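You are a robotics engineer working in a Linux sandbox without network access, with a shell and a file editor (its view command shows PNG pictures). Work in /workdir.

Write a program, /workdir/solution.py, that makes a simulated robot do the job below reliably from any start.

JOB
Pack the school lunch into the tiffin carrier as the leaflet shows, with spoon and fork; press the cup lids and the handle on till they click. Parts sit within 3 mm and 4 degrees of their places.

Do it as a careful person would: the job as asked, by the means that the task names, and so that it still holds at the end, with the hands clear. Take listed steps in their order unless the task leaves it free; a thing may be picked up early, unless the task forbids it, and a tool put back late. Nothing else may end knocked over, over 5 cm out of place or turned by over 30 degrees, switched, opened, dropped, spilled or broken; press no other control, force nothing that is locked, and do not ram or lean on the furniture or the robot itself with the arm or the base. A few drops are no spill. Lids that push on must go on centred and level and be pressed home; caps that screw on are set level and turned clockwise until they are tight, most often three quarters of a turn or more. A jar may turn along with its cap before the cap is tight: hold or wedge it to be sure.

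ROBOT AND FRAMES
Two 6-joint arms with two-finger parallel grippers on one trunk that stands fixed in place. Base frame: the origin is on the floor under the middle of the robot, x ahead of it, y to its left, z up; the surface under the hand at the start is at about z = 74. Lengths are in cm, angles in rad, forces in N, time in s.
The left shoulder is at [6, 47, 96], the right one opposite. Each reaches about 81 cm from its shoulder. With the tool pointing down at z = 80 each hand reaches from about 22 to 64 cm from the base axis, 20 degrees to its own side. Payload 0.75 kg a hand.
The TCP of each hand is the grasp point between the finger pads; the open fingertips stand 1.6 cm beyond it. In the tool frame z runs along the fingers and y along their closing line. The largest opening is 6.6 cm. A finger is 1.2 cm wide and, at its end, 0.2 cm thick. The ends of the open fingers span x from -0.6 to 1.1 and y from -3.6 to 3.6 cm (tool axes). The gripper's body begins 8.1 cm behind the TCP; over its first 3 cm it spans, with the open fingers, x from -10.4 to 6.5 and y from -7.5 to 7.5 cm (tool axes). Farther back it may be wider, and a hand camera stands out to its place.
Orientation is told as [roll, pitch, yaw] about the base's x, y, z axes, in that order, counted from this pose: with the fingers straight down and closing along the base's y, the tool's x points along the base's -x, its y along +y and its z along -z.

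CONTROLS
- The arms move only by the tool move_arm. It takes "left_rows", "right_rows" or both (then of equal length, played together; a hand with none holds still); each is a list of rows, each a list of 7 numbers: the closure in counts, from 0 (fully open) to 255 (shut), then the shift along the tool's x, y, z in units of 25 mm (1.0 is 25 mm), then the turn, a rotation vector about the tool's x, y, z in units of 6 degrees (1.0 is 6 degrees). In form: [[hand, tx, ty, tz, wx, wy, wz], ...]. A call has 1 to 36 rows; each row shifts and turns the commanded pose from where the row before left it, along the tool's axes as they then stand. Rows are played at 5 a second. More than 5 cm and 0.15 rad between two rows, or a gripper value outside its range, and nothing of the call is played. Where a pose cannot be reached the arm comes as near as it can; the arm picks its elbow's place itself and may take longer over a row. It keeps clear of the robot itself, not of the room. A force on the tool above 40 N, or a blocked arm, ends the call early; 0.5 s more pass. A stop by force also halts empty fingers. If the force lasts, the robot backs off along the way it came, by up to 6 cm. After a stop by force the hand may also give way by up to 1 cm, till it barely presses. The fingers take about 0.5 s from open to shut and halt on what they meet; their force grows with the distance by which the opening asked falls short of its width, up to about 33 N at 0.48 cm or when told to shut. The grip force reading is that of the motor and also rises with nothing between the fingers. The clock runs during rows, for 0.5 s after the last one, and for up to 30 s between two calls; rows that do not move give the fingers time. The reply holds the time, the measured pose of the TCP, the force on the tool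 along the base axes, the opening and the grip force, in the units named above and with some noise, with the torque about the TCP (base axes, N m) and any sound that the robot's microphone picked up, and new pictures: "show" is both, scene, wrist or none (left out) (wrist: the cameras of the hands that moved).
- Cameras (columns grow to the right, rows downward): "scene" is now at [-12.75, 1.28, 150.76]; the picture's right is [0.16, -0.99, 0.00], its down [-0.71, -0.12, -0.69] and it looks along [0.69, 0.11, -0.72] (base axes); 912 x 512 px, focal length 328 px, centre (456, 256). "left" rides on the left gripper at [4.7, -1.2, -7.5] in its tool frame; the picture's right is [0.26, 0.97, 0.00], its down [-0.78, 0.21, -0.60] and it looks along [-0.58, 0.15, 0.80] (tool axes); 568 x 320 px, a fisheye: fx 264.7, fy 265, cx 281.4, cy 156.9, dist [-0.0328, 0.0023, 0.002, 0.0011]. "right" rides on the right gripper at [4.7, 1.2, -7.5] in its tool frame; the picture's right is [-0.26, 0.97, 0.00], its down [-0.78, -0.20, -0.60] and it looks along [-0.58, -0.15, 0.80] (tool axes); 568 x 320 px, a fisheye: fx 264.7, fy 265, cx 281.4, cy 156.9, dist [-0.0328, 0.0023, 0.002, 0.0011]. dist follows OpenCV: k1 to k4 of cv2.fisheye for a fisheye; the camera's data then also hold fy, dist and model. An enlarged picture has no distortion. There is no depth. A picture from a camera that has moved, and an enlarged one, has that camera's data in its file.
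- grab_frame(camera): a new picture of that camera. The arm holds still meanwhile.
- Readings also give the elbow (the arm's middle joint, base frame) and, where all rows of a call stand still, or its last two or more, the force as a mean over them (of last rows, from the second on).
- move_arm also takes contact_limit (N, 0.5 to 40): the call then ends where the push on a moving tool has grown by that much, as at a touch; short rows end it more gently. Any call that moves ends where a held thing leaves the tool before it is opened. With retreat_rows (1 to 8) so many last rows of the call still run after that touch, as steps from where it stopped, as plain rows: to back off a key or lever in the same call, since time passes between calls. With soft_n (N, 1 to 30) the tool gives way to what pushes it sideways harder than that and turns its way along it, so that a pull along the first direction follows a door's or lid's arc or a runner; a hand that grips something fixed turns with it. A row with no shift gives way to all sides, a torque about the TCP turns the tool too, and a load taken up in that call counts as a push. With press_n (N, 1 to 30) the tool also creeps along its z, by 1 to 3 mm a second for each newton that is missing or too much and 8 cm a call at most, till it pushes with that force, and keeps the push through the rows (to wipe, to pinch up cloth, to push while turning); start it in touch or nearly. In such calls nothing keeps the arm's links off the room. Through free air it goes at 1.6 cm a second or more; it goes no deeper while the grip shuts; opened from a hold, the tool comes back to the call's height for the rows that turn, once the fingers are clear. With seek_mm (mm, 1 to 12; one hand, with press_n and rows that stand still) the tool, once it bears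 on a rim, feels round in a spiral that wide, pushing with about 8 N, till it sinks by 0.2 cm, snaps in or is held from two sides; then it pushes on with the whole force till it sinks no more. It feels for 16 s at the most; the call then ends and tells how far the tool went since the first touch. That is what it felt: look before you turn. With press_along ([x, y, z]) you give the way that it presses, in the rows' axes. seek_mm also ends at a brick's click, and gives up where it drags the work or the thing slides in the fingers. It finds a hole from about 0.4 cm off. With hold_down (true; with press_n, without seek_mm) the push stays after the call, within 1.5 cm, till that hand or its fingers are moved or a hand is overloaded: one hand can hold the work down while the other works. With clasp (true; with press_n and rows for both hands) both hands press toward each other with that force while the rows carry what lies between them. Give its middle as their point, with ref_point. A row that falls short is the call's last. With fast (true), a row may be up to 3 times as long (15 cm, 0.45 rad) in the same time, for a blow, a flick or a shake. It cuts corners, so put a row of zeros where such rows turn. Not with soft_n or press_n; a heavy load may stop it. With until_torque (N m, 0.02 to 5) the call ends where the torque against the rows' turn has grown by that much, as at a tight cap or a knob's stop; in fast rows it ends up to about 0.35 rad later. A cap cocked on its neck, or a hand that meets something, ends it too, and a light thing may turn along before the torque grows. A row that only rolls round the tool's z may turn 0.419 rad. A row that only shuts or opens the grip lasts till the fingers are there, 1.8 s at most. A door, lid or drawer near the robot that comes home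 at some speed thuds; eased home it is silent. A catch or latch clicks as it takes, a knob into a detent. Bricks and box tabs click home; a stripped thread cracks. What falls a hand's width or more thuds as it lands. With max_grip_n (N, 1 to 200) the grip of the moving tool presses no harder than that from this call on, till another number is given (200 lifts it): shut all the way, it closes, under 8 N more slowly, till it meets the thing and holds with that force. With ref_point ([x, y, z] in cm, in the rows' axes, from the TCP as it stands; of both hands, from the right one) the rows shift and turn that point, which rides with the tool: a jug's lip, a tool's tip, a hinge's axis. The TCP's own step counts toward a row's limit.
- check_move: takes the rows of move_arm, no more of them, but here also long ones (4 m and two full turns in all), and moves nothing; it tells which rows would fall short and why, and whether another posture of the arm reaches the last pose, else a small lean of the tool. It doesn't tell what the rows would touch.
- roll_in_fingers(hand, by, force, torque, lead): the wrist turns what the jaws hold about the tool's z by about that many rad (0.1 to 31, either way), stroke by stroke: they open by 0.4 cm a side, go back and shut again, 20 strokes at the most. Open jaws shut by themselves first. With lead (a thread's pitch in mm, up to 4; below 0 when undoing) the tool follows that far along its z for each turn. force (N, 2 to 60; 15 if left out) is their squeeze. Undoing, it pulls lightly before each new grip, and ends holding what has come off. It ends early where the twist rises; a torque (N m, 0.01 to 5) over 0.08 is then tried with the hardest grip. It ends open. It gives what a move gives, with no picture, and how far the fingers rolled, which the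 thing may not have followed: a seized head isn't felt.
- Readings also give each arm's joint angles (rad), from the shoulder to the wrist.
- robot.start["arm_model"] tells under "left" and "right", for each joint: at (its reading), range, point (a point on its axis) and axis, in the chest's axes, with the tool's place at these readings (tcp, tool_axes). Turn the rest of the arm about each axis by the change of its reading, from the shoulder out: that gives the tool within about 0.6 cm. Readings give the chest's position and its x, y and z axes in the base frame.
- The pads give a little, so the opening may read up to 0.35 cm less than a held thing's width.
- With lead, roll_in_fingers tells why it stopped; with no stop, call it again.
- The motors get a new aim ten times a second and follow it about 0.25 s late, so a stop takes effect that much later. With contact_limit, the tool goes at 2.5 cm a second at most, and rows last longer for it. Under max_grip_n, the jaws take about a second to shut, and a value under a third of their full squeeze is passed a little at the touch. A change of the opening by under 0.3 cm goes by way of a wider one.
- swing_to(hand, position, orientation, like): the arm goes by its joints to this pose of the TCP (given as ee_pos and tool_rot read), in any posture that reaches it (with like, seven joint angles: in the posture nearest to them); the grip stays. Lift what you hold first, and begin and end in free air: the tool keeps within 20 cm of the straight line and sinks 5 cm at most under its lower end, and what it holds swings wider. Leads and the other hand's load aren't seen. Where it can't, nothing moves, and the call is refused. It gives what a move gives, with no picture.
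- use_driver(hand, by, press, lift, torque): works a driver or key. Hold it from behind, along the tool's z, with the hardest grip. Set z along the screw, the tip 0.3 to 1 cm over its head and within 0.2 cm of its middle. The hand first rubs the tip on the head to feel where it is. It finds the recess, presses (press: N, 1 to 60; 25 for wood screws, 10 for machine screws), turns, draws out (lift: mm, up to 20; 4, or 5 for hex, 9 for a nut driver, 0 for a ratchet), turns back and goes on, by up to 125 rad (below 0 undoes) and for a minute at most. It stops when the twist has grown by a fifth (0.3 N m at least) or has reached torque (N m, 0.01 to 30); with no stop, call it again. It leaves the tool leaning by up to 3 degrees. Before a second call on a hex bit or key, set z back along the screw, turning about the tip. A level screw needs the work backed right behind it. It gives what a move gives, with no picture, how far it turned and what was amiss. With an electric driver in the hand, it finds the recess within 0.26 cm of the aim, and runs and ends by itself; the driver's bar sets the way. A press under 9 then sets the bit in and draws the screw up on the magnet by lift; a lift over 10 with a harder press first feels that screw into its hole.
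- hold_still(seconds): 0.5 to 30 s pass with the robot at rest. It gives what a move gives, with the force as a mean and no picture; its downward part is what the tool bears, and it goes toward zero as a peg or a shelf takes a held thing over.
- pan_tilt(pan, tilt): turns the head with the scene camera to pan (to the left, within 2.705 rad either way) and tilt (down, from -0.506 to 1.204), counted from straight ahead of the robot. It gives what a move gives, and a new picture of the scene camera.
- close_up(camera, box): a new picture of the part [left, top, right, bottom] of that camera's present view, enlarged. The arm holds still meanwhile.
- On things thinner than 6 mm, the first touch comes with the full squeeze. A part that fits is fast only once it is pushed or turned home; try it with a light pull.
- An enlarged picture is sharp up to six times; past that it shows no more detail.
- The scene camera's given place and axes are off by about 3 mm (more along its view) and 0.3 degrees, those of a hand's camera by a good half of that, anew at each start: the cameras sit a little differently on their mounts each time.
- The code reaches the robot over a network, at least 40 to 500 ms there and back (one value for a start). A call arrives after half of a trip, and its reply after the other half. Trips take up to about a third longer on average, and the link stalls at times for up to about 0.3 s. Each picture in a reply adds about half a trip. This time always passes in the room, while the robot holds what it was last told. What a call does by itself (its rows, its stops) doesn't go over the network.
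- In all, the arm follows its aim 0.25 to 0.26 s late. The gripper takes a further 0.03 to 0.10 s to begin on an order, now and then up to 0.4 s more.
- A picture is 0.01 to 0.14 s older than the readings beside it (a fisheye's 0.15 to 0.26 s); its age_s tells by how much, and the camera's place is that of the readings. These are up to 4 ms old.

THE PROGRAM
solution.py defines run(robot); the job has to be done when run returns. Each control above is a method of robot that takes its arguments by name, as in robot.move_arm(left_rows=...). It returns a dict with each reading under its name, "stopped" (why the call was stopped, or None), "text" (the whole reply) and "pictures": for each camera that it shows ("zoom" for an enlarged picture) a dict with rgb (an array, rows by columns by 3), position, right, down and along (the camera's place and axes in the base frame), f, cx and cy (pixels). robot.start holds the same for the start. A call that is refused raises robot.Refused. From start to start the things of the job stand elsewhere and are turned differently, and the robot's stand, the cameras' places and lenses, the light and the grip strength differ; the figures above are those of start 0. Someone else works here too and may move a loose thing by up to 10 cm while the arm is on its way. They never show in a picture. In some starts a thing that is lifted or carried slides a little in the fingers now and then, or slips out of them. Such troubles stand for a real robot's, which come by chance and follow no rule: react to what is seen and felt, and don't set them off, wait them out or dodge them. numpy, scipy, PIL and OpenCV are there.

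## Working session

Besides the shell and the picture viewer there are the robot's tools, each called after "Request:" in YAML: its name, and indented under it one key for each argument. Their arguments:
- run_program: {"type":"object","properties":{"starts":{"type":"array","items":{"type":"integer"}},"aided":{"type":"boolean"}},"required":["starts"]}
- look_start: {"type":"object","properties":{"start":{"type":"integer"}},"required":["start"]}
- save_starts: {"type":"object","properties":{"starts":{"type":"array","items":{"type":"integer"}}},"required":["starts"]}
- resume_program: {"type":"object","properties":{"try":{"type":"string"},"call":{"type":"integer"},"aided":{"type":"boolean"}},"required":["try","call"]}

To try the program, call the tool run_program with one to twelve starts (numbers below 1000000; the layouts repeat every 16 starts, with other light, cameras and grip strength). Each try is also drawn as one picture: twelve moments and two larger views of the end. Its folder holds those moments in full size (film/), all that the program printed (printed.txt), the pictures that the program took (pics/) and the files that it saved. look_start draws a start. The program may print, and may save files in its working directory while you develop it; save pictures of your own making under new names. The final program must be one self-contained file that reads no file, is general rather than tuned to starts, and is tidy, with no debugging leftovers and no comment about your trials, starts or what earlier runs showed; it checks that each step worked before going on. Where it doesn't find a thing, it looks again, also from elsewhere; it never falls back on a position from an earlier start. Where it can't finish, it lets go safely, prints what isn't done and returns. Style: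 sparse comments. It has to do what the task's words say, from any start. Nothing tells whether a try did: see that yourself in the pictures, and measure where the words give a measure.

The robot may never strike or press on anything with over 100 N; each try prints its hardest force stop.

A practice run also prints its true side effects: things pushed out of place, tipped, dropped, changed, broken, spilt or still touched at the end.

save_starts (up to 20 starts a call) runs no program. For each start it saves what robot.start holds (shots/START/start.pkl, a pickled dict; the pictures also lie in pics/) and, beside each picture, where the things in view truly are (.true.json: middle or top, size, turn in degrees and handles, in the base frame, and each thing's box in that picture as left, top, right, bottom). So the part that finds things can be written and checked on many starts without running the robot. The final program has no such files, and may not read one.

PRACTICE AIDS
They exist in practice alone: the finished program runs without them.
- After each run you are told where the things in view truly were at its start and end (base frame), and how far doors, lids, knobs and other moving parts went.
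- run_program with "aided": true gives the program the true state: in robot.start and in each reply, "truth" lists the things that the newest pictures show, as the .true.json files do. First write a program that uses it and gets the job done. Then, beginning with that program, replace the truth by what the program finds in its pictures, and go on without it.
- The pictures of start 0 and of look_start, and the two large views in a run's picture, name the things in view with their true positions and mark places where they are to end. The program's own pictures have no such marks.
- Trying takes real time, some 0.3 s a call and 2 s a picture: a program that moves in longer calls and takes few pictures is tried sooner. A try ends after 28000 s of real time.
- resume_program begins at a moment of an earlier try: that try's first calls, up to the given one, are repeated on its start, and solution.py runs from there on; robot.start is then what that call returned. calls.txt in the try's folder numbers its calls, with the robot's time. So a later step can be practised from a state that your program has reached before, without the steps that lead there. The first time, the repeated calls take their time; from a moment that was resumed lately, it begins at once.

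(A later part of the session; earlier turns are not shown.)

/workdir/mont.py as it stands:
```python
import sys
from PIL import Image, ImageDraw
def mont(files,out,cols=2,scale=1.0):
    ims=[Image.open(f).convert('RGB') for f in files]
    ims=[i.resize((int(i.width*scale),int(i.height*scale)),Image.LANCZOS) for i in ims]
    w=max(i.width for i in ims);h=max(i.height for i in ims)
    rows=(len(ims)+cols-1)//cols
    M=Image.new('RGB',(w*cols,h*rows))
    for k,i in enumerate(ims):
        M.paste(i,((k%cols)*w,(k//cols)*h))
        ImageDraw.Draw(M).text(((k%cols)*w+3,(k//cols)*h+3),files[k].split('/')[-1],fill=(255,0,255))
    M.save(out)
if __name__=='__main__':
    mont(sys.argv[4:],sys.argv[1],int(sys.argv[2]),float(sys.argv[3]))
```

```bash
cd /workdir/runs; grep -E "PRINT|FIND|PLACED|REPLY" 019_start8/log.txt | cut -c1-170; awk '/PLACED divided/{f=1} f' 019_start8/log.txt | cut -c1-240 | head -130
```

```text
  52  141.9 PLACED noodle tin True try 1
  81  194.3 PLACED egg True try 1
 130  286.6 PLACED egg True try 2
 157  333.6 PLACED plain tin True try 1
 214  457.1 PLACED sauce cup True try 2
 239  502.2 PLACED stew cup True try 1
 244  525.6 FIND tray True [43.11 70.41 74.  ] -> [36.86 45.71 74.  ]
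 244  525.6 PRINT Trying again: something has been moved.
 283  586.0 REPLY move_arm stopped in row 6 (left hand): the held thing left the tool; the commanded pose is now the measured one stopped in row 6 (left hand): the held t
 283  586.0 PRINT Trying again: the left arm was stopped: stopped in row 6 (left hand): the held thing left the tool; the commanded pose is now the measured one.
 304  612.8 REPLY move_arm None heard: snap
 314  623.5 PLACED cup lid True try 3
 338  650.9 PLACED sauce cup True try 3
 360  689.5 REPLY move_arm None heard: snap
 366  695.1 PLACED cup lid True try 1
 399  739.5 PLACED divided tin True try 1
 423  802.4 PLACED fritter True try 1
 447  857.2 PLACED fritter True try 1
 466  913.7 PRINT Trying again: the fritter is not between the fingers.
 483  951.8 PRINT Trying again: the fingers met something at the fritter.
 500  987.9 PRINT Trying again: the fingers met something at the fritter.
 517 1033.9 PRINT Trying again: the fingers met something at the fritter.
 538 1083.2 PRINT Trying again: the fritter is not between the fingers.
 546 1113.1 REPLY move_arm stopped in row 7 (left hand): the arm was blocked (hand on something outside); the commanded pose is now the measured one stops so far: 1 / sto
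 546 1113.1 PRINT Trying again: the left arm was stopped: stopped in row 7 (left hand): the arm was blocked (hand on something outside); the commanded pose is now the mea
 547 1114.2 REPLY move_arm None stops so far: 1
 548 1116.4 REPLY move_arm stopped in row 8 (left hand): the arm was blocked (hand on something outside); the commanded pose is now the measured one stops so far: 2 / sto
 549 1117.2 REPLY swing_to None stops so far: 2
 550 1134.6 REPLY move_arm stopped in row 6 (left hand): the arm was blocked (hand on something outside); the commanded pose is now the measured one stops so far: 3 / sto
 550 1134.6 PRINT Trying again: the left arm was stopped: stopped in row 6 (left hand): the arm was blocked (hand on something outside); the commanded pose is now the mea
 551 1135.4 REPLY swing_to None stops so far: 3
 552 1151.8 REPLY move_arm stopped in row 6 (left hand): the arm was blocked (hand on something outside); the commanded pose is now the measured one stops so far: 4 / sto
 552 1151.8 PRINT Trying again: the left arm was stopped: stopped in row 6 (left hand): the arm was blocked (hand on something outside); the commanded pose is now the mea
 553 1152.7 REPLY swing_to None stops so far: 4
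 553 1152.7 PRINT Stopping: the fritter does not get to its place
 554 1155.5 REPLY move_arm stopped in row 10 (left hand): the force on the tool passed its limit at 46 N (the readings are from after the stop); the commanded pose is now
 554 1155.5 PRINT The left hand is not clear: the left arm was stopped: stopped in row 10 (left hand): the force on the tool passed its limit at 46 N (the readings are fr
 554 1155.5 PRINT left: ['fritter', 'fritter', 'lid', 'handle', 'spoon', 'fork']
 399  739.5 PLACED divided tin True try 1
 399  739.5 TRUTH frame [49.7, 22.2, 83.8] yaw 6.0 tilt 0.0 mine [49.14 22.01] 6.6 | divided tin [0.11 0.09] z[10.4 16. ] yaw -179 tilt 0 | plain tin [0.11 0.09] z[ 5.4 11. ] yaw 58 tilt 0 | stew cup [-2.6   0.17] z[6.2 9.3] yaw -52 tilt 0 
 399  739.5 CHECKPOINT 399 done 9 cpu 219 18:59 MB 477
 399  739.5 TAKE left fritter [46.29 38.55 74.08] lean 8 w 3.3/5.1
 403  773.2   fit f0403 cam [-0.06 0.12 -0.11 | 0.0 0.1 0.4]
 404  776.1   move z6.4 [0.01 0.02 -0.02 | 0.3 -0.0 0.0] F [0.9, -0.3, 2.3]
 406  776.1   fit f0406 cam [-0.06 -0.01 0.04 | 0.0 -0.0 -0.0] fritter 0.73/113 [-0.04 -0.07 0.19 | 0.0 -0.0 -0.0]
 406  776.1   settle True 0 [-0.04 0.02 0.22 | 0.3 -0.0 0.1]
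 407  778.7   move z3.4 [-0.05 0.02 0.03 | -0.2 -0.1 0.0] F [1.9, 0.4, 1.7]
 407  778.7   settle True 0 [-0.05 0.02 0.03 | -0.2 -0.1 0.0]
 408  781.4   shut 3.36 5.8
 409  783.6   move z9.9 [-0.00 0.09 -0.14 | 0.0 -0.2 0.1] F [-0.3, -0.9, -4.6]
 411  783.6   fit f0411 cam [-0.05 -0.17 0.06 | 0.1 -0.0 -0.0] fritter 0.79/77 [0.15 -0.03 0.15 | -0.0 -0.1 -0.0]
 411  783.6   grip off [0.01 0.06 -0.21 | 0.2 -0.4 0.1] gap 3.36
 411  783.6 PUT fritter [51.1  24.41 85.19] way [3.84 0.   0.4 ]
 414  791.2   fit f0414 cam [-0.07 -0.02 0.15 | -0.1 -0.0 -0.1] fritter 0.67/60 [-0.15 -0.04 0.13 | 0.0 -0.4 -0.0] frame 0.80/194 [-0.04 0.01 0.00 | 0.0 -0.0 0.4] divided tin 0.62/368 [-0.02 0.04 -0.00 | -0.0 -0.0 0.5]
 415  793.3   settle True 1 [-0.08 -0.04 0.07 | 0.3 0.2 -0.1]
 416  795.5   move z15.4 [-0.02 0.04 -0.04 | 0.0 0.2 0.3] F [2.0, -0.2, 2.6]
 416  795.5   settle True 0 [-0.03 0.05 -0.04 | 0.0 0.2 0.3]
 418  795.5   fit f0418 cam [0.05 -0.02 -0.06 | -0.1 -0.1 -0.1] fritter 0.37/63 [-0.04 -0.00 -0.04 | -0.0 -0.1 0.0] frame 0.80/255 [0.07 -0.00 0.00 | 0.0 -0.0 -0.2] divided tin 0.77/321 [-0.03 0.03 -0.00 | -0.0 -0.0 -0.5]
 418  795.5   fit f0418 cam [0.05 -0.01 -0.06 | -0.1 -0.1 -0.1] fritter 0.38/61 [-0.00 -0.01 -0.00 | -0.2 -0.5 -0.0] frame 0.80/255 [-0.00 -0.00 0.00 | 0.0 -0.0 -0.0] divided tin 0.77/321 [-0.01 0.01 -0.00 | -0.0 -0.0 -0.1]
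 418  795.5   fit f0418 cam [0.05 -0.01 -0.06 | -0.1 -0.1 -0.1] fritter 0.43/61 [0.01 -0.06 -0.18 | -0.6 3.2 -0.1] frame 0.78/255 [-0.00 -0.00 0.00 | 0.0 -0.0 -0.0] divided tin 0.79/322 [-0.00 0.01 -0.00 | -0.0 -0.0 -0.0]
 419  799.3   move z14.6 [0.01 -0.04 0.03 | 0.1 -0.2 -0.0] F [-10.0, 5.7, -0.6]
 419  799.3   settle True 0 [0.02 -0.03 0.03 | 0.1 -0.2 -0.0]
 419  799.3   lower True (0, 0)
 421  802.4   move z17.8 [0.00 0.05 -0.12 | -0.0 -0.0 0.1] F [-1.2, 0.7, -4.1]
 423  802.4   fit f0423 cam [0.00 0.02 -0.04 | 0.1 0.0 -0.0] frame 0.83/272 [0.02 0.01 0.00 | 0.0 0.0 0.1] divided tin 0.75/406 [0.11 -0.05 -0.00 | -0.0 0.0 -1.1] fritter 0.58/92 [0.01 -0.12 0.06 | 0.0 0.0 -0.0]
 423  802.4   error fritter [-0.14  0.04  0.06] aside 0.14 h 0.06 lean 0.0 yaw 0.0
 423  802.4 PLACED fritter True try 1
 423  802.4 TRUTH frame [49.7, 22.2, 83.8] yaw 6.0 tilt 0.0 mine [49.12 21.98] 6.4 | divided tin [0.11 0.09] z[10.4 16. ] yaw 179 tilt 0 | fritter [2.05 2.3 ] z[11.2 14.1] yaw 116 tilt 0 | plain tin [0.11 0.09] z[ 5.4 11. ] yaw 58 tilt 0 | 
 423  802.4 CHECKPOINT 423 done 10 cpu 252 19:01 MB 477
 423  802.4 TAKE left fritter [29.32 28.24 75.18] lean 15 w 3.3/5.1
 427  830.5   fit f0427 cam [-0.05 -0.10 -0.06 | 0.1 0.1 -0.1] fritter 0.82/85 [0.65 0.47 -1.17 | 0.0 0.0 -0.0]
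 428  832.9   move z6.4 [-0.03 -0.05 0.16 | -0.1 -0.2 0.3] F [-5.6, 3.8, 1.6]
 430  832.9   fit f0430 cam [-0.02 -0.03 -0.01 | 0.0 -0.0 -0.0] fritter 0.67/85 [-0.04 0.04 -0.04 | 0.0 -0.0 -0.0]
 430  832.9   settle True 0 [-0.03 -0.01 0.12 | -0.1 -0.2 0.3]
 431  835.5   move z3.2 [0.03 0.04 0.03 | -0.1 0.2 -0.0] F [0.6, -1.4, 3.0]
 431  835.5   settle True 0 [0.03 0.04 0.03 | -0.1 0.2 -0.0]
 432  838.2   shut 3.39 5.4
 433  840.5   move z9.7 [-0.03 -0.03 -0.17 | 0.1 0.4 -0.1] F [-0.1, 0.4, -3.9]
 435  840.5   fit f0435 cam [-0.08 -0.01 0.07 | -0.0 -0.0 -0.0] fritter 0.88/66 [0.05 -0.04 0.01 | 0.0 -0.0 -0.0]
 435  840.5   grip off [0.03 0.04 -0.31 | 0.2 -0.3 0.3] gap 3.39
 435  840.5 PUT fritter [46.85 24.   85.19] way [0.17 0.   0.7 ]
 438  847.5   fit f0438 cam [-0.08 0.03 0.05 | -0.1 -0.0 -0.1] fritter 0.69/83 [-0.12 -0.08 0.16 | 0.1 -0.4 -0.0] frame 0.74/229 [-0.06 -0.00 0.00 | 0.0 0.0 0.4] divided tin 0.73/356 [-0.03 0.03 -0.00 | -0.0 0.0 0.3]
 439  849.5   settle True 1 [-0.00 0.07 -0.04 | 0.3 0.2 -0.1]
 440  851.7   move z15.7 [-0.01 -0.05 -0.04 | -0.0 0.2 -0.2] F [1.1, -1.1, 2.3]
 440  851.7   settle True 0 [-0.02 -0.05 -0.04 | -0.0 0.2 -0.2]
 442  851.7   fit f0442 cam [0.01 -0.02 0.03 | -0.0 -0.0 -0.0] fritter 0.76/63 [0.07 0.04 -0.17 | -0.1 0.1 -0.0] frame 0.85/245 [0.01 0.01 -0.00 | 0.0 -0.0 -0.0] divided tin 0.72/289 [-0.00 0.02 -0.00 | -0.0 0.0 -0.2]
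 443  853.9   move z14.8 [-0.01 -0.00 0.09 | -0.2 -0.2 -0.2] F [2.0, -0.1, 2.4]
 443  853.9   settle True 0 [0.00 -0.01 0.09 | -0.2 -0.2 -0.2]
 443  853.9   lower True (0, 0)
 445  857.2   move z17.9 [0.07 0.07 0.06 | 0.1 0.0 0.0] F [-11.7, 6.5, -2.0]
 447  857.2   fit f0447 cam [-0.01 0.05 -0.02 | 0.0 0.0 -0.0] frame 0.84/250 [0.01 0.01 0.00 | 0.0 -0.0 -0.0] divided tin 0.70/375 [-0.06 0.03 -0.00 | -0.0 0.0 0.2] fritter 0.82/65 [-0.00 -0.06 0.05 | 0.0 -0.0 -0.0] fritter 0.68/47 [0.08 0.
 447  857.2   error fritter [ 0.02 -0.02  0.05] aside 0.03 h 0.05 lean 0.0 yaw 0.0
 447  857.2   error fritter [-0.14 -0.01  0.05] aside 0.14 h 0.05 lean 0.0 yaw 0.0
 447  857.2 PLACED fritter True try 1
 447  857.2 TRUTH frame [49.7, 22.2, 83.8] yaw 6.0 tilt 0.0 mine [49.14 22.  ] 6.4 | divided tin [0.01 0.1 ] z[10.4 16. ] yaw 179 tilt 0 | fritter [2.04 2.2 ] z[11.2 14.1] yaw 116 tilt 0 | fritter [-2.08  2.23] z[11.2 14.1] yaw 113 tilt 0 |
 447  857.2 CHECKPOINT 447 done 11 cpu 276 19:03 MB 477
 447  857.2 TAKE left fritter [40.25 59.43 74.86] lean 22 w 3.3/5.1
 452  894.2   fit f0452 cam [0.28 0.08 0.02 | -0.0 0.3 -0.3] tray 0.88/195 [0.01 -0.51 -0.02 | -0.0 0.0 -0.0]
 453  897.0   move z7.2 [-0.79 2.38 -0.35 | 0.3 0.1 2.5] F [-9.3, -15.6, 10.3]
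 455  897.0   fit f0455 cam [-0.09 0.04 0.00 | -0.0 -0.1 -0.0] fritter 0.36/111 [0.04 0.04 0.07 | 0.0 -0.0 0.0]
 461  903.9   settle False 6 [-0.60 2.37 0.01 | 0.5 -0.4 2.6]
 462  906.1   move z4.3 [-1.07 2.36 -0.32 | 0.5 0.2 3.1] F [8.5, -12.7, 18.0]
 465  909.3   settle False 3 [-1.05 2.32 -0.36 | 0.5 0.0 3.1]
 466  913.7   shut 0.03 25.4
 466  913.7 PRINT Trying again: the fritter is not between the fingers.
 468  917.2   move z7.2 [0.30 2.62 1.40 | 1.9 -2.3 2.0] F [-3.7, -15.7, -14.0]
 469  919.2   move z8.1 [0.21 2.57 1.38 | 1.9 -2.1 2.5] F [0.1, -14.4, -15.3]
 469  919.2 TRUTH frame [49.7, 22.2, 83.8] yaw 6.0 tilt 0.0 mine [49.08 21.96] 6.2 | divided tin [0.01 0.1 ] z[10.4 16. ] yaw 179 tilt 0 | fritter [2.04 2.2 ] z[11.2 14.1] yaw 116 tilt 0 | fritter [-2.08  2.23] z[11.2 14.1] yaw 113 tilt 0 |
 469  919.2 CHECKPOINT 469 done 11 cpu 303 19:04 MB 477
 469  919.2 TAKE left fritter [40.38 59.56 74.84] lean 22 w 3.3/5.1
 473  939.6   fit f0473 cam [-0.06 -0.01 0.03 | -0.0 -0.0 0.1] fritter 0.84/106 [-0.43 0.87 -0.83 | 0.0 -0.0 -0.0]
 474  942.5   move z6.4 [-0.48 2.92 0.13 | 0.8 -0.7 2.6] F [-1.7, -17.9, 12.8]
 476  942.5   fit f0476 cam [-0.06 0.05 -0.03 | -0.0 -0.0 -0.0] fritter 0.65/105 [0.08 0.08 -0.01 | 0.0 0.0 0.0]
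 482  949.4   settle False 6 [-0.58 3.00 0.11 | 0.8 0.3 2.4]
 483  951.8   move z3.4 [-1.37 2.88 -0.69 | 0.5 0.9 3.6] F [8.0, -18.2, 22.2]
 483  951.8 PRINT Trying again: the fingers met something at the fritter.
 485  955.1   move z6.4 [-0.25 3.19 0.97 | 2.0 -1.3 2.9] F [-4.2, -19.7, -15.7]
 486  957.3   move z8.1 [-0.42 3.05 0.96 | 1.7 -1.1 2.7] F [3.3, -17.9, -17.4]
 486  957.3 TRUTH frame [49.7, 22.2, 83.8] yaw 6.0 tilt 0.0 mine [49.08 21.96] 6.2 | divided tin [0.01 0.1 ] z[10.4 16. ] yaw 179 tilt 0 | fritter [2.04 2.2 ] z[11.2 14.1] yaw 116 tilt 0 | fritter [-2.08  2.23] z[11.2 14.1] yaw 113 tilt 0 |
 486  957.3 CHECKPOINT 486 done 11 cpu 321 19:05 MB 477
 486  957.3 TAKE left fritter [40.04 60.52 74.  ] lean 22 w 3.3/5.1
 490  975.6   fit f0490 cam [-0.09 -0.09 -0.12 | -0.0 0.1 0.0]
 491  978.5   move z6.2 [-0.97 2.91 -0.49 | 0.2 0.6 2.2] F [3.1, -20.0, 13.6]
 493  978.5   fit f0493 cam [-0.09 0.05 -0.00 | -0.0 -0.1 -0.0] fritter 0.62/107 [0.08 0.09 0.04 | 0.0 0.0 0.0]
 499  985.4   settle False 6 [-0.77 2.98 -0.10 | 0.8 0.0 3.3]
 500  987.9   move z3.3 [-1.53 2.84 -0.71 | 0.1 0.9 3.1] F [8.2, -19.0, 25.2]
 500  987.9 PRINT Trying again: the fingers met something at the fritter.
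 502  991.4   move z6.3 [-0.25 3.18 1.03 | 2.0 -1.1 3.1] F [-2.3, -19.9, -16.6]
 503  993.6   move z8.1 [-0.45 3.08 0.97 | 1.9 -1.0 2.7] F [1.6, -19.6, -17.3]
 503  993.6 TRUTH frame [49.7, 22.2, 83.8] yaw 6.0 tilt 0.0 mine [49.07 21.95] 6.2 | divided tin [0.01 0.1 ] z[10.4 16. ] yaw 179 tilt 0 | fritter [2.04 2.2 ] z[11.2 14.1] yaw 116 tilt 0 | fritter [-2.08  2.23] z[11.2 14.1] yaw 113 tilt 0 |
 503  993.6 CHECKPOINT 503 done 11 cpu 338 19:06 MB 477
 503  993.6 TAKE left fritter [40.11 60.61 73.91] lean 22 w 3.3/5.1
 507 1021.7   fit f0507 cam [-0.03 -0.06 -0.11 | -0.0 0.1 0.1]
 508 1024.6   move z6.3 [-0.94 3.04 -0.27 | 0.8 0.4 3.2] F [2.8, -21.5, 16.0]
 510 1024.6   fit f0510 cam [-0.06 0.03 -0.02 | -0.0 -0.0 -0.0] fritter 0.55/103 [0.05 0.07 0.05 | 0.0 0.0 0.0]
 516 1031.5   settle False 6 [-0.87 3.05 -0.04 | 0.9 0.2 3.2]
 517 1033.9   move z3.4 [-1.69 2.94 -0.61 | 0.2 1.2 3.2] F [8.1, -21.2, 23.8]
 517 1033.9 PRINT Trying again: the fingers met something at the fritter.
 519 1037.4   move z6.3 [-0.29 3.25 1.14 | 2.2 -1.0 3.5] F [-0.3, -21.6, -19.4]
 520 1039.7   move z8.1 [-0.56 3.13 1.12 | 1.9 -1.1 2.8] F [0.6, -19.6, -17.8]
 520 1039.7 TRUTH frame [49.7, 22.2, 83.8] yaw 6.0 tilt 0.0 mine [49.09 21.95] 6.3 | divided tin [0.01 0.1 ] z[10.4 16. ] yaw 179 tilt 0 | fritter [2.04 2.2 ] z[11.2 14.1] yaw 116 tilt 0 | fritter [-2.08  2.23] z[11.2 14.1] yaw 113 tilt 0 |
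 520 1039.7 CHECKPOINT 520 done 11 cpu 364 19:08 MB 477
 520 1039.7 TAKE left fritter [40.03 60.6  73.96] lean 22 w 3.3/5.1
 524 1063.7   fit f0524 cam [-0.05 -0.06 -0.08 | 0.0 0.1 0.0]
 525 1066.5   move z6.3 [-1.06 3.05 -0.26 | 0.7 0.3 2.9] F [2.9, -22.7, 16.6]
 527 1066.5   fit f0527 cam [-0.06 0.03 -0.01 | -0.0 -0.0 -0.0] fritter 0.57/103 [0.06 0.09 0.05 | 0.0 0.0 0.0]
 533 1073.4   settle False 6 [-0.88 3.12 -0.06 | 0.9 -0.4 3.2]
 534 1075.8   move z3.3 [-1.65 2.97 -0.58 | 0.5 1.0 4.1] F [7.5, -23.5, 25.9]
 537 1079.0   settle False 3 [-1.74 2.97 -0.54 | 0.3 2.2 4.3]
 538 1083.2   shut 0.0 0.0
 538 1083.2 PRINT Trying again: the fritter is not between the fingers.
 540 1086.7   move z6.3 [-0.05 3.36 1.26 | 2.3 -1.4 3.3] F [-4.8, -24.8, -18.1]
 541 1089.0   move z8.1 [-0.17 3.23 1.45 | 2.1 -1.6 2.6] F [1.2, -22.1, -19.4]
 541 1089.0 TRUTH frame [49.7, 22.2, 83.8] yaw 6.0 tilt 0.0 mine [49.08 21.95] 6.3 | divided tin [0.01 0.1 ] z[10.4 16. ] yaw 179 tilt 0 | fritter [2.04 2.2 ] z[11.2 14.1] yaw 116 tilt 0 | fritter [-2.08  2.23] z[11.2 14.1] yaw 113 tilt 0 |
 541 1089.0 CHECKPOINT 541 done 11 cpu 387 19:09 MB 477
 541 1089.0 TAKE left fritter [40.02 60.66 73.94] lean 22 w 3.3/5.1
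 545 1110.5   fit f0545 cam [-0.07 0.01 -0.13 | -0.0 0.0 -0.1] fritter 0.82/95 [-0.97 1.01 -0.11 | 0.0 -0.0 0.0]
 546 1113.1 REPLY move_arm stopped in row 7 (left hand): the arm was blocked (hand on something outside); the commanded pose is now the measured one stops so far: 1 / stopped in row 7 (left hand): the arm was blocked (hand on something outs
 546 1113.1 PRINT Trying again: the left arm was stopped: stopped in row 7 (left hand): the arm was blocked (hand on something outside); the commanded pose is now the measured one.
 547 1114.2 REPLY move_arm None stops so far: 1
 548 1116.4 REPLY move_arm stopped in row 8 (left hand): the arm was blocked (hand on something outside); the commanded pose is now the measured one stops so far: 2 / stopped in row 8 (left hand): the arm was blocked (hand on something outs
 549 1117.2 REPLY swing_to None stops so far: 2
 549 1117.2 TRUTH frame [49.7, 22.2, 83.8] yaw 6.0 tilt 0.0 mine [49.09 21.96] 6.3 | divided tin [0.01 0.1 ] z[10.4 16. ] yaw 179 tilt 0 | fritter [2.04 2.2 ] z[11.2 14.1] yaw 116 tilt 0 | fritter [-2.08  2.23] z[11.2 14.1] yaw 113 tilt 0 |
 549 1117.2 CHECKPOINT 549 done 11 cpu 406 19:10 MB 477
 549 1117.2 TAKE left fritter [39.05 61.67 73.82] lean 22 w 3.3/5.1
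 550 1134.6 REPLY move_arm stopped in row 6 (left hand): the arm was blocked (hand on something outside); the commanded pose is now the measured one stops so far: 3 / stopped in row 6 (left hand): the arm was blocked (hand on something outs
 550 1134.6 PRINT Trying again: the left arm was stopped: stopped in row 6 (left hand): the arm was blocked (hand on something outside); the commanded pose is now the measured one.
 551 1135.4 REPLY swing_to None stops so far: 3
```

```bash
cd /workdir; ls runs/019_start8/film | head -20; python3 mont.py pics/a.png 2 0.8 runs/019_start8/f0490.jpg runs/019_start8/f0493.jpg $(ls runs/019_start8/pics/*scene*.png | head -2); sed -n '/^ 239 .*CHECK/,/^ 338 .*CHECK/p' runs/019_start8/log.txt | grep -v "settle True" | cut -c1-250
```

```text
00_0s.png
01_54s.png
02_86s.png
03_139s.png
04_191s.png
05_261s.png
06_369s.png
07_471s.png
08_586s.png
09_722s.png
10_940s.png
11_1156s.png
 239  502.2 CHECKPOINT 239 done 6 cpu 166 18:51 MB 477
 239  502.2 TAKE left cup lid [36.41  0.5  73.98] lean 8 w 5.0/6.6
 244  525.6   fit f0244 cam [-0.11 0.01 0.07 | 0.2 0.2 0.1] divided tin 0.95/43 [-0.29 0.00 -0.00 | 0.0 0.0 0.0] tray 0.00/40 [0.00 0.00 0.00 | 0.0 0.0 0.0]
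 244  525.6 FIND tray True [43.11 70.41 74.  ] -> [36.86 45.71 74.  ]
 244  525.6 PRINT Trying again: something has been moved.
 244  525.6 TRUTH frame [50.7, 22.1, 83.8] yaw 6.0 tilt 0.0 mine [50.19 21.84] 5.7 | plain tin [0. 0.] z[ 5.4 11. ] yaw 58 tilt 0 | stew cup [-2.71  0.08] z[6.2 9.3] yaw -52 tilt 0 | sauce cup [2.82 0.01] z[6.2 9.3] yaw 61 tilt 0 | egg [0.06 2.51] z[
 244  525.6 CHECKPOINT 244 done 6 cpu 180 18:52 MB 477
 244  525.6 TAKE left cup lid [36.4   0.53 73.98] lean 8 w 5.0/6.6
 248  539.0   fit f0248 cam [-0.09 0.02 0.07 | 0.2 0.1 0.1]
 249  542.2   move z5.3 [0.01 0.00 0.06 | 0.2 0.0 -0.0] F [1.0, -1.8, 2.7]
 251  542.2   fit f0251 cam [-0.06 0.02 0.03 | 0.0 -0.0 -0.0] cup lid 0.84/129 [-0.01 -0.02 0.00 | -0.0 -0.0 -0.0]
 252  544.9   move z2.2 [-0.14 0.15 0.03 | 0.1 0.3 -0.0] F [-5.2, 8.0, 2.9]
 254  548.4   shut 5.07 10.2
 255  550.6   move z8.7 [-0.01 0.15 -0.01 | 0.1 -0.1 0.5] F [-0.3, 1.0, -4.2]
 257  550.6   fit f0257 cam [0.00 0.05 -0.04 | -0.0 0.0 0.0] cup lid 0.80/104 [-0.04 0.07 0.03 | 0.1 -0.8 0.0]
 257  550.6   grip off [0.18 0.06 0.25 | -0.0 -1.1 0.1] gap 5.07
 257  550.6 PUT cup lid [52.92 22.09 82.39] way [0.7 0.  0. ]
 260  556.2   fit f0260 cam [-0.14 0.02 -0.02 | 0.0 0.0 0.1] cup lid 0.85/123 [-0.01 -0.11 -0.01 | 0.4 -0.3 -0.1] frame 0.81/199 [-0.01 0.01 -0.00 | 0.0 0.0 -0.1] plain tin 0.76/205 [0.02 0.13 0.00 | 0.0 -0.0 -0.0] sauce cup 0.58/57 [0.16 0.05 0.00 |
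 262  560.3   move z12.1 [0.02 0.00 0.15 | 0.0 0.1 -0.2] F [-4.4, 2.0, 2.1]
 264  560.3   fit f0264 cam [0.00 -0.00 0.03 | 0.0 0.1 -0.0] cup lid 0.65/114 [0.11 -0.01 -0.13 | -0.4 -3.3 0.0] frame 0.84/195 [0.02 -0.00 -0.00 | 0.0 -0.0 -0.1] plain tin 0.75/218 [0.10 0.07 -0.00 | -0.0 -0.0 -0.0] sauce cup 0.00/0 [0.00 0.00 0.00 
 264  560.3   fit f0264 cam [0.00 0.01 0.04 | -0.0 0.0 -0.0] cup lid 0.82/115 [0.08 -0.03 0.08 | -1.4 -5.0 0.0] frame 0.84/194 [0.00 0.00 -0.00 | 0.0 -0.0 0.0] plain tin 0.77/218 [0.02 0.02 -0.00 | -0.0 -0.0 -0.0] sauce cup 0.00/0 [0.00 0.00 0.00 | 0
 269  568.4   move z10.5 [-0.19 -0.03 -0.69 | 0.4 0.7 -0.3] F [-2.6, 2.4, 8.7]
 269  568.4   lower True (0, 0)
 270  569.8   shut 5.01 31.6
 271  570.8   push 8 [53.88 22.18 85.2 ] F [-2.5, 1.7, 13.9] gap 5.01
 272  571.9   push 14 [53.9  22.2  85.17] F [1.0, 1.1, 16.6] gap 5.01
 273  572.9   push 20 [53.93 22.24 85.15] F [-7.2, 3.3, 18.0] gap 5.01
 274  574.0   push 26 [53.92 22.29 85.13] F [-5.5, 3.7, 20.7] gap 5.01
 275  575.0   push 32 [53.96 22.27 85.1 ] F [-1.9, 2.7, 25.1] gap 5.01
 278  578.9   move z13.7 [-0.15 0.07 -0.16 | -0.1 0.4 -0.0] F [-1.9, -0.7, -4.7]
 280  578.9   fit f0280 cam [-0.04 0.00 0.01 | 0.0 0.1 0.0] frame 0.84/259 [0.08 0.05 0.00 | 0.0 -0.0 -0.9] plain tin 0.81/257 [0.02 0.14 0.00 | 0.0 -0.0 -0.0] sauce cup 0.54/24 [-0.07 -0.01 -0.00 | 0.0 -0.0 0.0] cup lid 0.82/139 [0.29 -0.06 0.18 | -
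 280  578.9   error cup lid [0.33 0.14 0.18] aside 0.35 h 0.18 lean 1.2 yaw 0.0
 281  581.8   shut 0.53 32.9
 283  586.0 REPLY move_arm stopped in row 6 (left hand): the held thing left the tool; the commanded pose is now the measured one stopped in row 6 (left hand): the held thing left the tool; the commanded pose is now the measured one
 283  586.0 PRINT Trying again: the left arm was stopped: stopped in row 6 (left hand): the held thing left the tool; the commanded pose is now the measured one.
 285  589.7   move z14.5 [-0.21 0.12 -0.52 | 0.1 0.4 -0.2] F [-0.4, -0.4, -4.5]
 286  590.5 TRUTH frame [49.7, 22.2, 83.8] yaw 6.0 tilt 0.0 mine [50.25 21.9 ] 4.7 | plain tin [ 0.1  -0.01] z[ 5.4 11. ] yaw 58 tilt 0 | stew cup [-2.6   0.17] z[6.2 9.3] yaw -52 tilt 0 | sauce cup [3.03 0.08] z[6.2 9.3] yaw 60 tilt 0 | egg [0.06 2.
 286  590.5 CHECKPOINT 286 done 6 cpu 193 18:54 MB 477
 286  590.5 TAKE left cup lid [53.33 22.29 82.57] lean 8 w 5.0/5.5
 290  596.2   fit f0290 cam [-0.05 -0.02 0.17 | 0.1 0.1 0.0] frame 0.76/243 [-0.77 0.27 0.00 | 0.0 -0.0 1.8]
 291  598.9   move z13.9 [-0.08 0.26 -0.24 | 0.0 0.3 0.4] F [11.5, -5.0, -1.1]
 293  598.9   fit f0293 cam [-0.05 0.06 -0.11 | -0.0 -0.0 -0.0] cup lid 0.82/134 [-0.43 0.08 -0.00 | 0.0 0.0 -0.0]
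 295  602.9   move z10.7 [0.03 0.06 -0.04 | -0.1 -0.2 -0.2] F [1.6, -1.8, 2.4]
 296  605.1   shut 5.05 9.1
 297  606.7   move z12.3 [0.01 0.16 -0.29 | 0.2 0.0 0.1] F [0.1, -0.5, -4.4]
 299  606.7   fit f0299 cam [-0.04 0.05 -0.03 | -0.0 -0.0 0.0] cup lid 0.83/109 [-0.06 0.03 0.06 | 0.2 -0.2 -0.0]
 299  606.7   grip off [-0.14 0.07 0.05 | 0.5 -0.5 0.2] gap 5.05
 299  606.7 PUT cup lid [52.21 22.41 82.39] way [0.71 0.   0.  ]
 300  608.7   move z11.8 [0.07 0.05 -0.05 | -0.2 -0.2 -0.1] F [-8.3, 3.8, 0.2]
 302  608.7   fit f0302 cam [-0.00 -0.02 0.01 | 0.1 0.1 -0.0] cup lid 0.81/105 [0.01 0.02 0.02 | 0.4 0.1 -0.1] frame 0.82/188 [-0.29 -0.09 -0.00 | 0.0 -0.0 -0.3] plain tin 0.82/217 [-0.11 -0.29 -0.00 | -0.0 -0.0 -0.0] sauce cup 0.00/0 [0.00 0.00 0.00
 304  612.8 REPLY move_arm None heard: snap
 304  612.8   move z10.3 [-0.06 -0.06 -0.24 | -0.1 0.1 -0.2] F [-0.2, -0.3, 6.0]
 304  612.8   lower True (0, 0)
 305  614.2   shut 5.01 31.2
 308  618.5   move z13.5 [0.00 -0.07 0.03 | -0.0 -0.2 0.1] F [0.4, 0.1, -4.1]
 310  618.5   fit f0310 cam [-0.01 -0.02 0.02 | 0.1 0.1 0.1] frame 0.85/237 [0.00 -0.00 -0.00 | 0.0 -0.0 -0.0] plain tin 0.77/235 [-0.05 -0.01 -0.00 | 0.0 -0.0 -0.0] closed cup 0.75/130 [0.03 -0.03 0.04 | 0.0 -0.0 0.0] stew cup 0.80/76 [-0.15 0.06 0.
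 310  618.5   error closed cup [0.28 0.08 0.04] aside 0.29 h 0.04 lean 0.0 yaw 0.0
 310  618.5   error stew cup [0.04 0.04 0.05] aside 0.06 h 0.05 lean 0.0 yaw 0.0
 314  623.5   fit f0314 cam [-0.13 0.06 0.00 | 0.0 0.0 0.1] frame 0.87/290 [0.00 0.00 -0.00 | 0.0 -0.0 0.0] plain tin 0.79/299 [0.01 -0.01 -0.00 | 0.0 -0.0 -0.0] closed cup 0.79/137 [0.01 -0.00 0.05 | 0.0 -0.0 0.0] stew cup 0.68/109 [-0.03 -0.04 0.06
 314  623.5   error closed cup [0.28 0.09 0.05] aside 0.30 h 0.05 lean 0.0 yaw 0.0
 314  623.5   error stew cup [0.04 0.1  0.06] aside 0.11 h 0.06 lean 0.0 yaw 0.0
 314  623.5 PLACED cup lid True try 3
 314  623.5 TRUTH frame [49.7, 22.2, 83.8] yaw 6.0 tilt 0.0 mine [49.18 21.98] 6.2 | plain tin [ 0.2  -0.02] z[ 5.4 11. ] yaw 58 tilt 0 | stew cup [-2.5   0.16] z[6.2 9.3] yaw -52 tilt 0 | sauce cup [3.14 0.17] z[6.2 9.3] yaw 60 tilt 0 | egg [0.06 2.
 314  623.5 CHECKPOINT 314 done 6 cpu 200 18:55 MB 477
 314  623.5 TAKE left closed cup [52.25 22.38 80.24] lean 20 w 5.0/5.6
 318  631.8   fit f0318 cam [0.09 -0.04 0.09 | 0.0 -0.1 0.1]
 320  631.8   fit f0320 cam [-0.10 0.02 -0.02 | 0.0 -0.1 -0.0] closed cup 0.75/110 [0.21 -0.01 -0.09 | -0.0 -0.0 0.0]
 321  635.5   move z10.8 [0.14 -0.06 0.21 | -0.2 -0.3 -0.0] F [-6.6, 3.7, 2.1]
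 323  638.4   shut 4.95 9.7
 324  639.6   move z11.5 [0.01 -0.00 -0.03 | 0.0 -0.0 0.0] F [2.6, -1.5, -4.6]
 326  639.6   fit f0326 cam [-0.07 0.02 0.00 | -0.0 -0.0 0.0] closed cup 0.70/91 [-0.01 0.04 -0.01 | 0.2 0.8 -0.1]
 326  639.6   grip off [0.17 0.06 0.09 | -0.3 1.3 0.2] gap 4.95
 326  639.6 PUT closed cup [51.84 22.34 80.19] way [-0.15  0.    0.  ]
 327  641.5   move z11.7 [0.20 -0.01 0.17 | -0.0 -0.1 -0.0] F [9.0, -6.2, -3.0]
 330  642.6   fit f0330 cam [0.04 -0.00 -0.06 | 0.0 0.1 0.0] closed cup 0.74/84 [0.05 0.04 -0.06 | 0.1 0.3 -0.0] frame 0.82/217 [0.12 -0.05 0.00 | 0.0 -0.0 -0.7] plain tin 0.74/199 [0.08 0.01 -0.00 | 0.0 -0.0 0.0]
 331  644.7   move z11.0 [-0.07 0.01 0.03 | 0.1 0.1 -0.3] F [-8.9, 4.5, 2.0]
 334  647.8   settle False 3 [-0.09 0.02 0.02 | -0.0 0.0 -0.0]
 334  647.8   lower True (0, 0)
 336  650.9   move z13.9 [0.10 -0.09 0.08 | -0.3 -0.2 -0.3] F [5.4, -3.3, -3.3]
 338  650.9   fit f0338 cam [-0.05 -0.00 -0.04 | -0.1 0.1 -0.1] frame 0.79/237 [0.02 -0.00 -0.00 | 0.0 -0.0 -0.0] plain tin 0.76/215 [0.03 -0.02 -0.00 | 0.0 -0.0 -0.0] closed cup 0.79/107 [0.08 -0.04 0.03 | -0.0 -0.0 0.0] stew cup 0.91/90 [-0.04 0.03
 338  650.9   error closed cup [ 0.06 -0.04  0.03] aside 0.07 h 0.03 lean 0.0 yaw 0.0
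 338  650.9   error stew cup [0.11 0.11 0.07] aside 0.15 h 0.07 lean 0.0 yaw 0.0
 338  650.9 PLACED sauce cup True try 3
 338  650.9 TRUTH frame [49.7, 22.2, 83.8] yaw 6.0 tilt 0.0 mine [49.19 21.99] 6.2 | plain tin [ 0.2  -0.02] z[ 5.4 11. ] yaw 58 tilt 0 | stew cup [-2.5   0.16] z[6.2 9.3] yaw -52 tilt 0 | sauce cup [ 2.92 -0.  ] z[6.2 9.3] yaw 58 tilt 0 | egg [0.06 
 338  650.9 CHECKPOINT 338 done 7 cpu 205 18:56 MB 477
```

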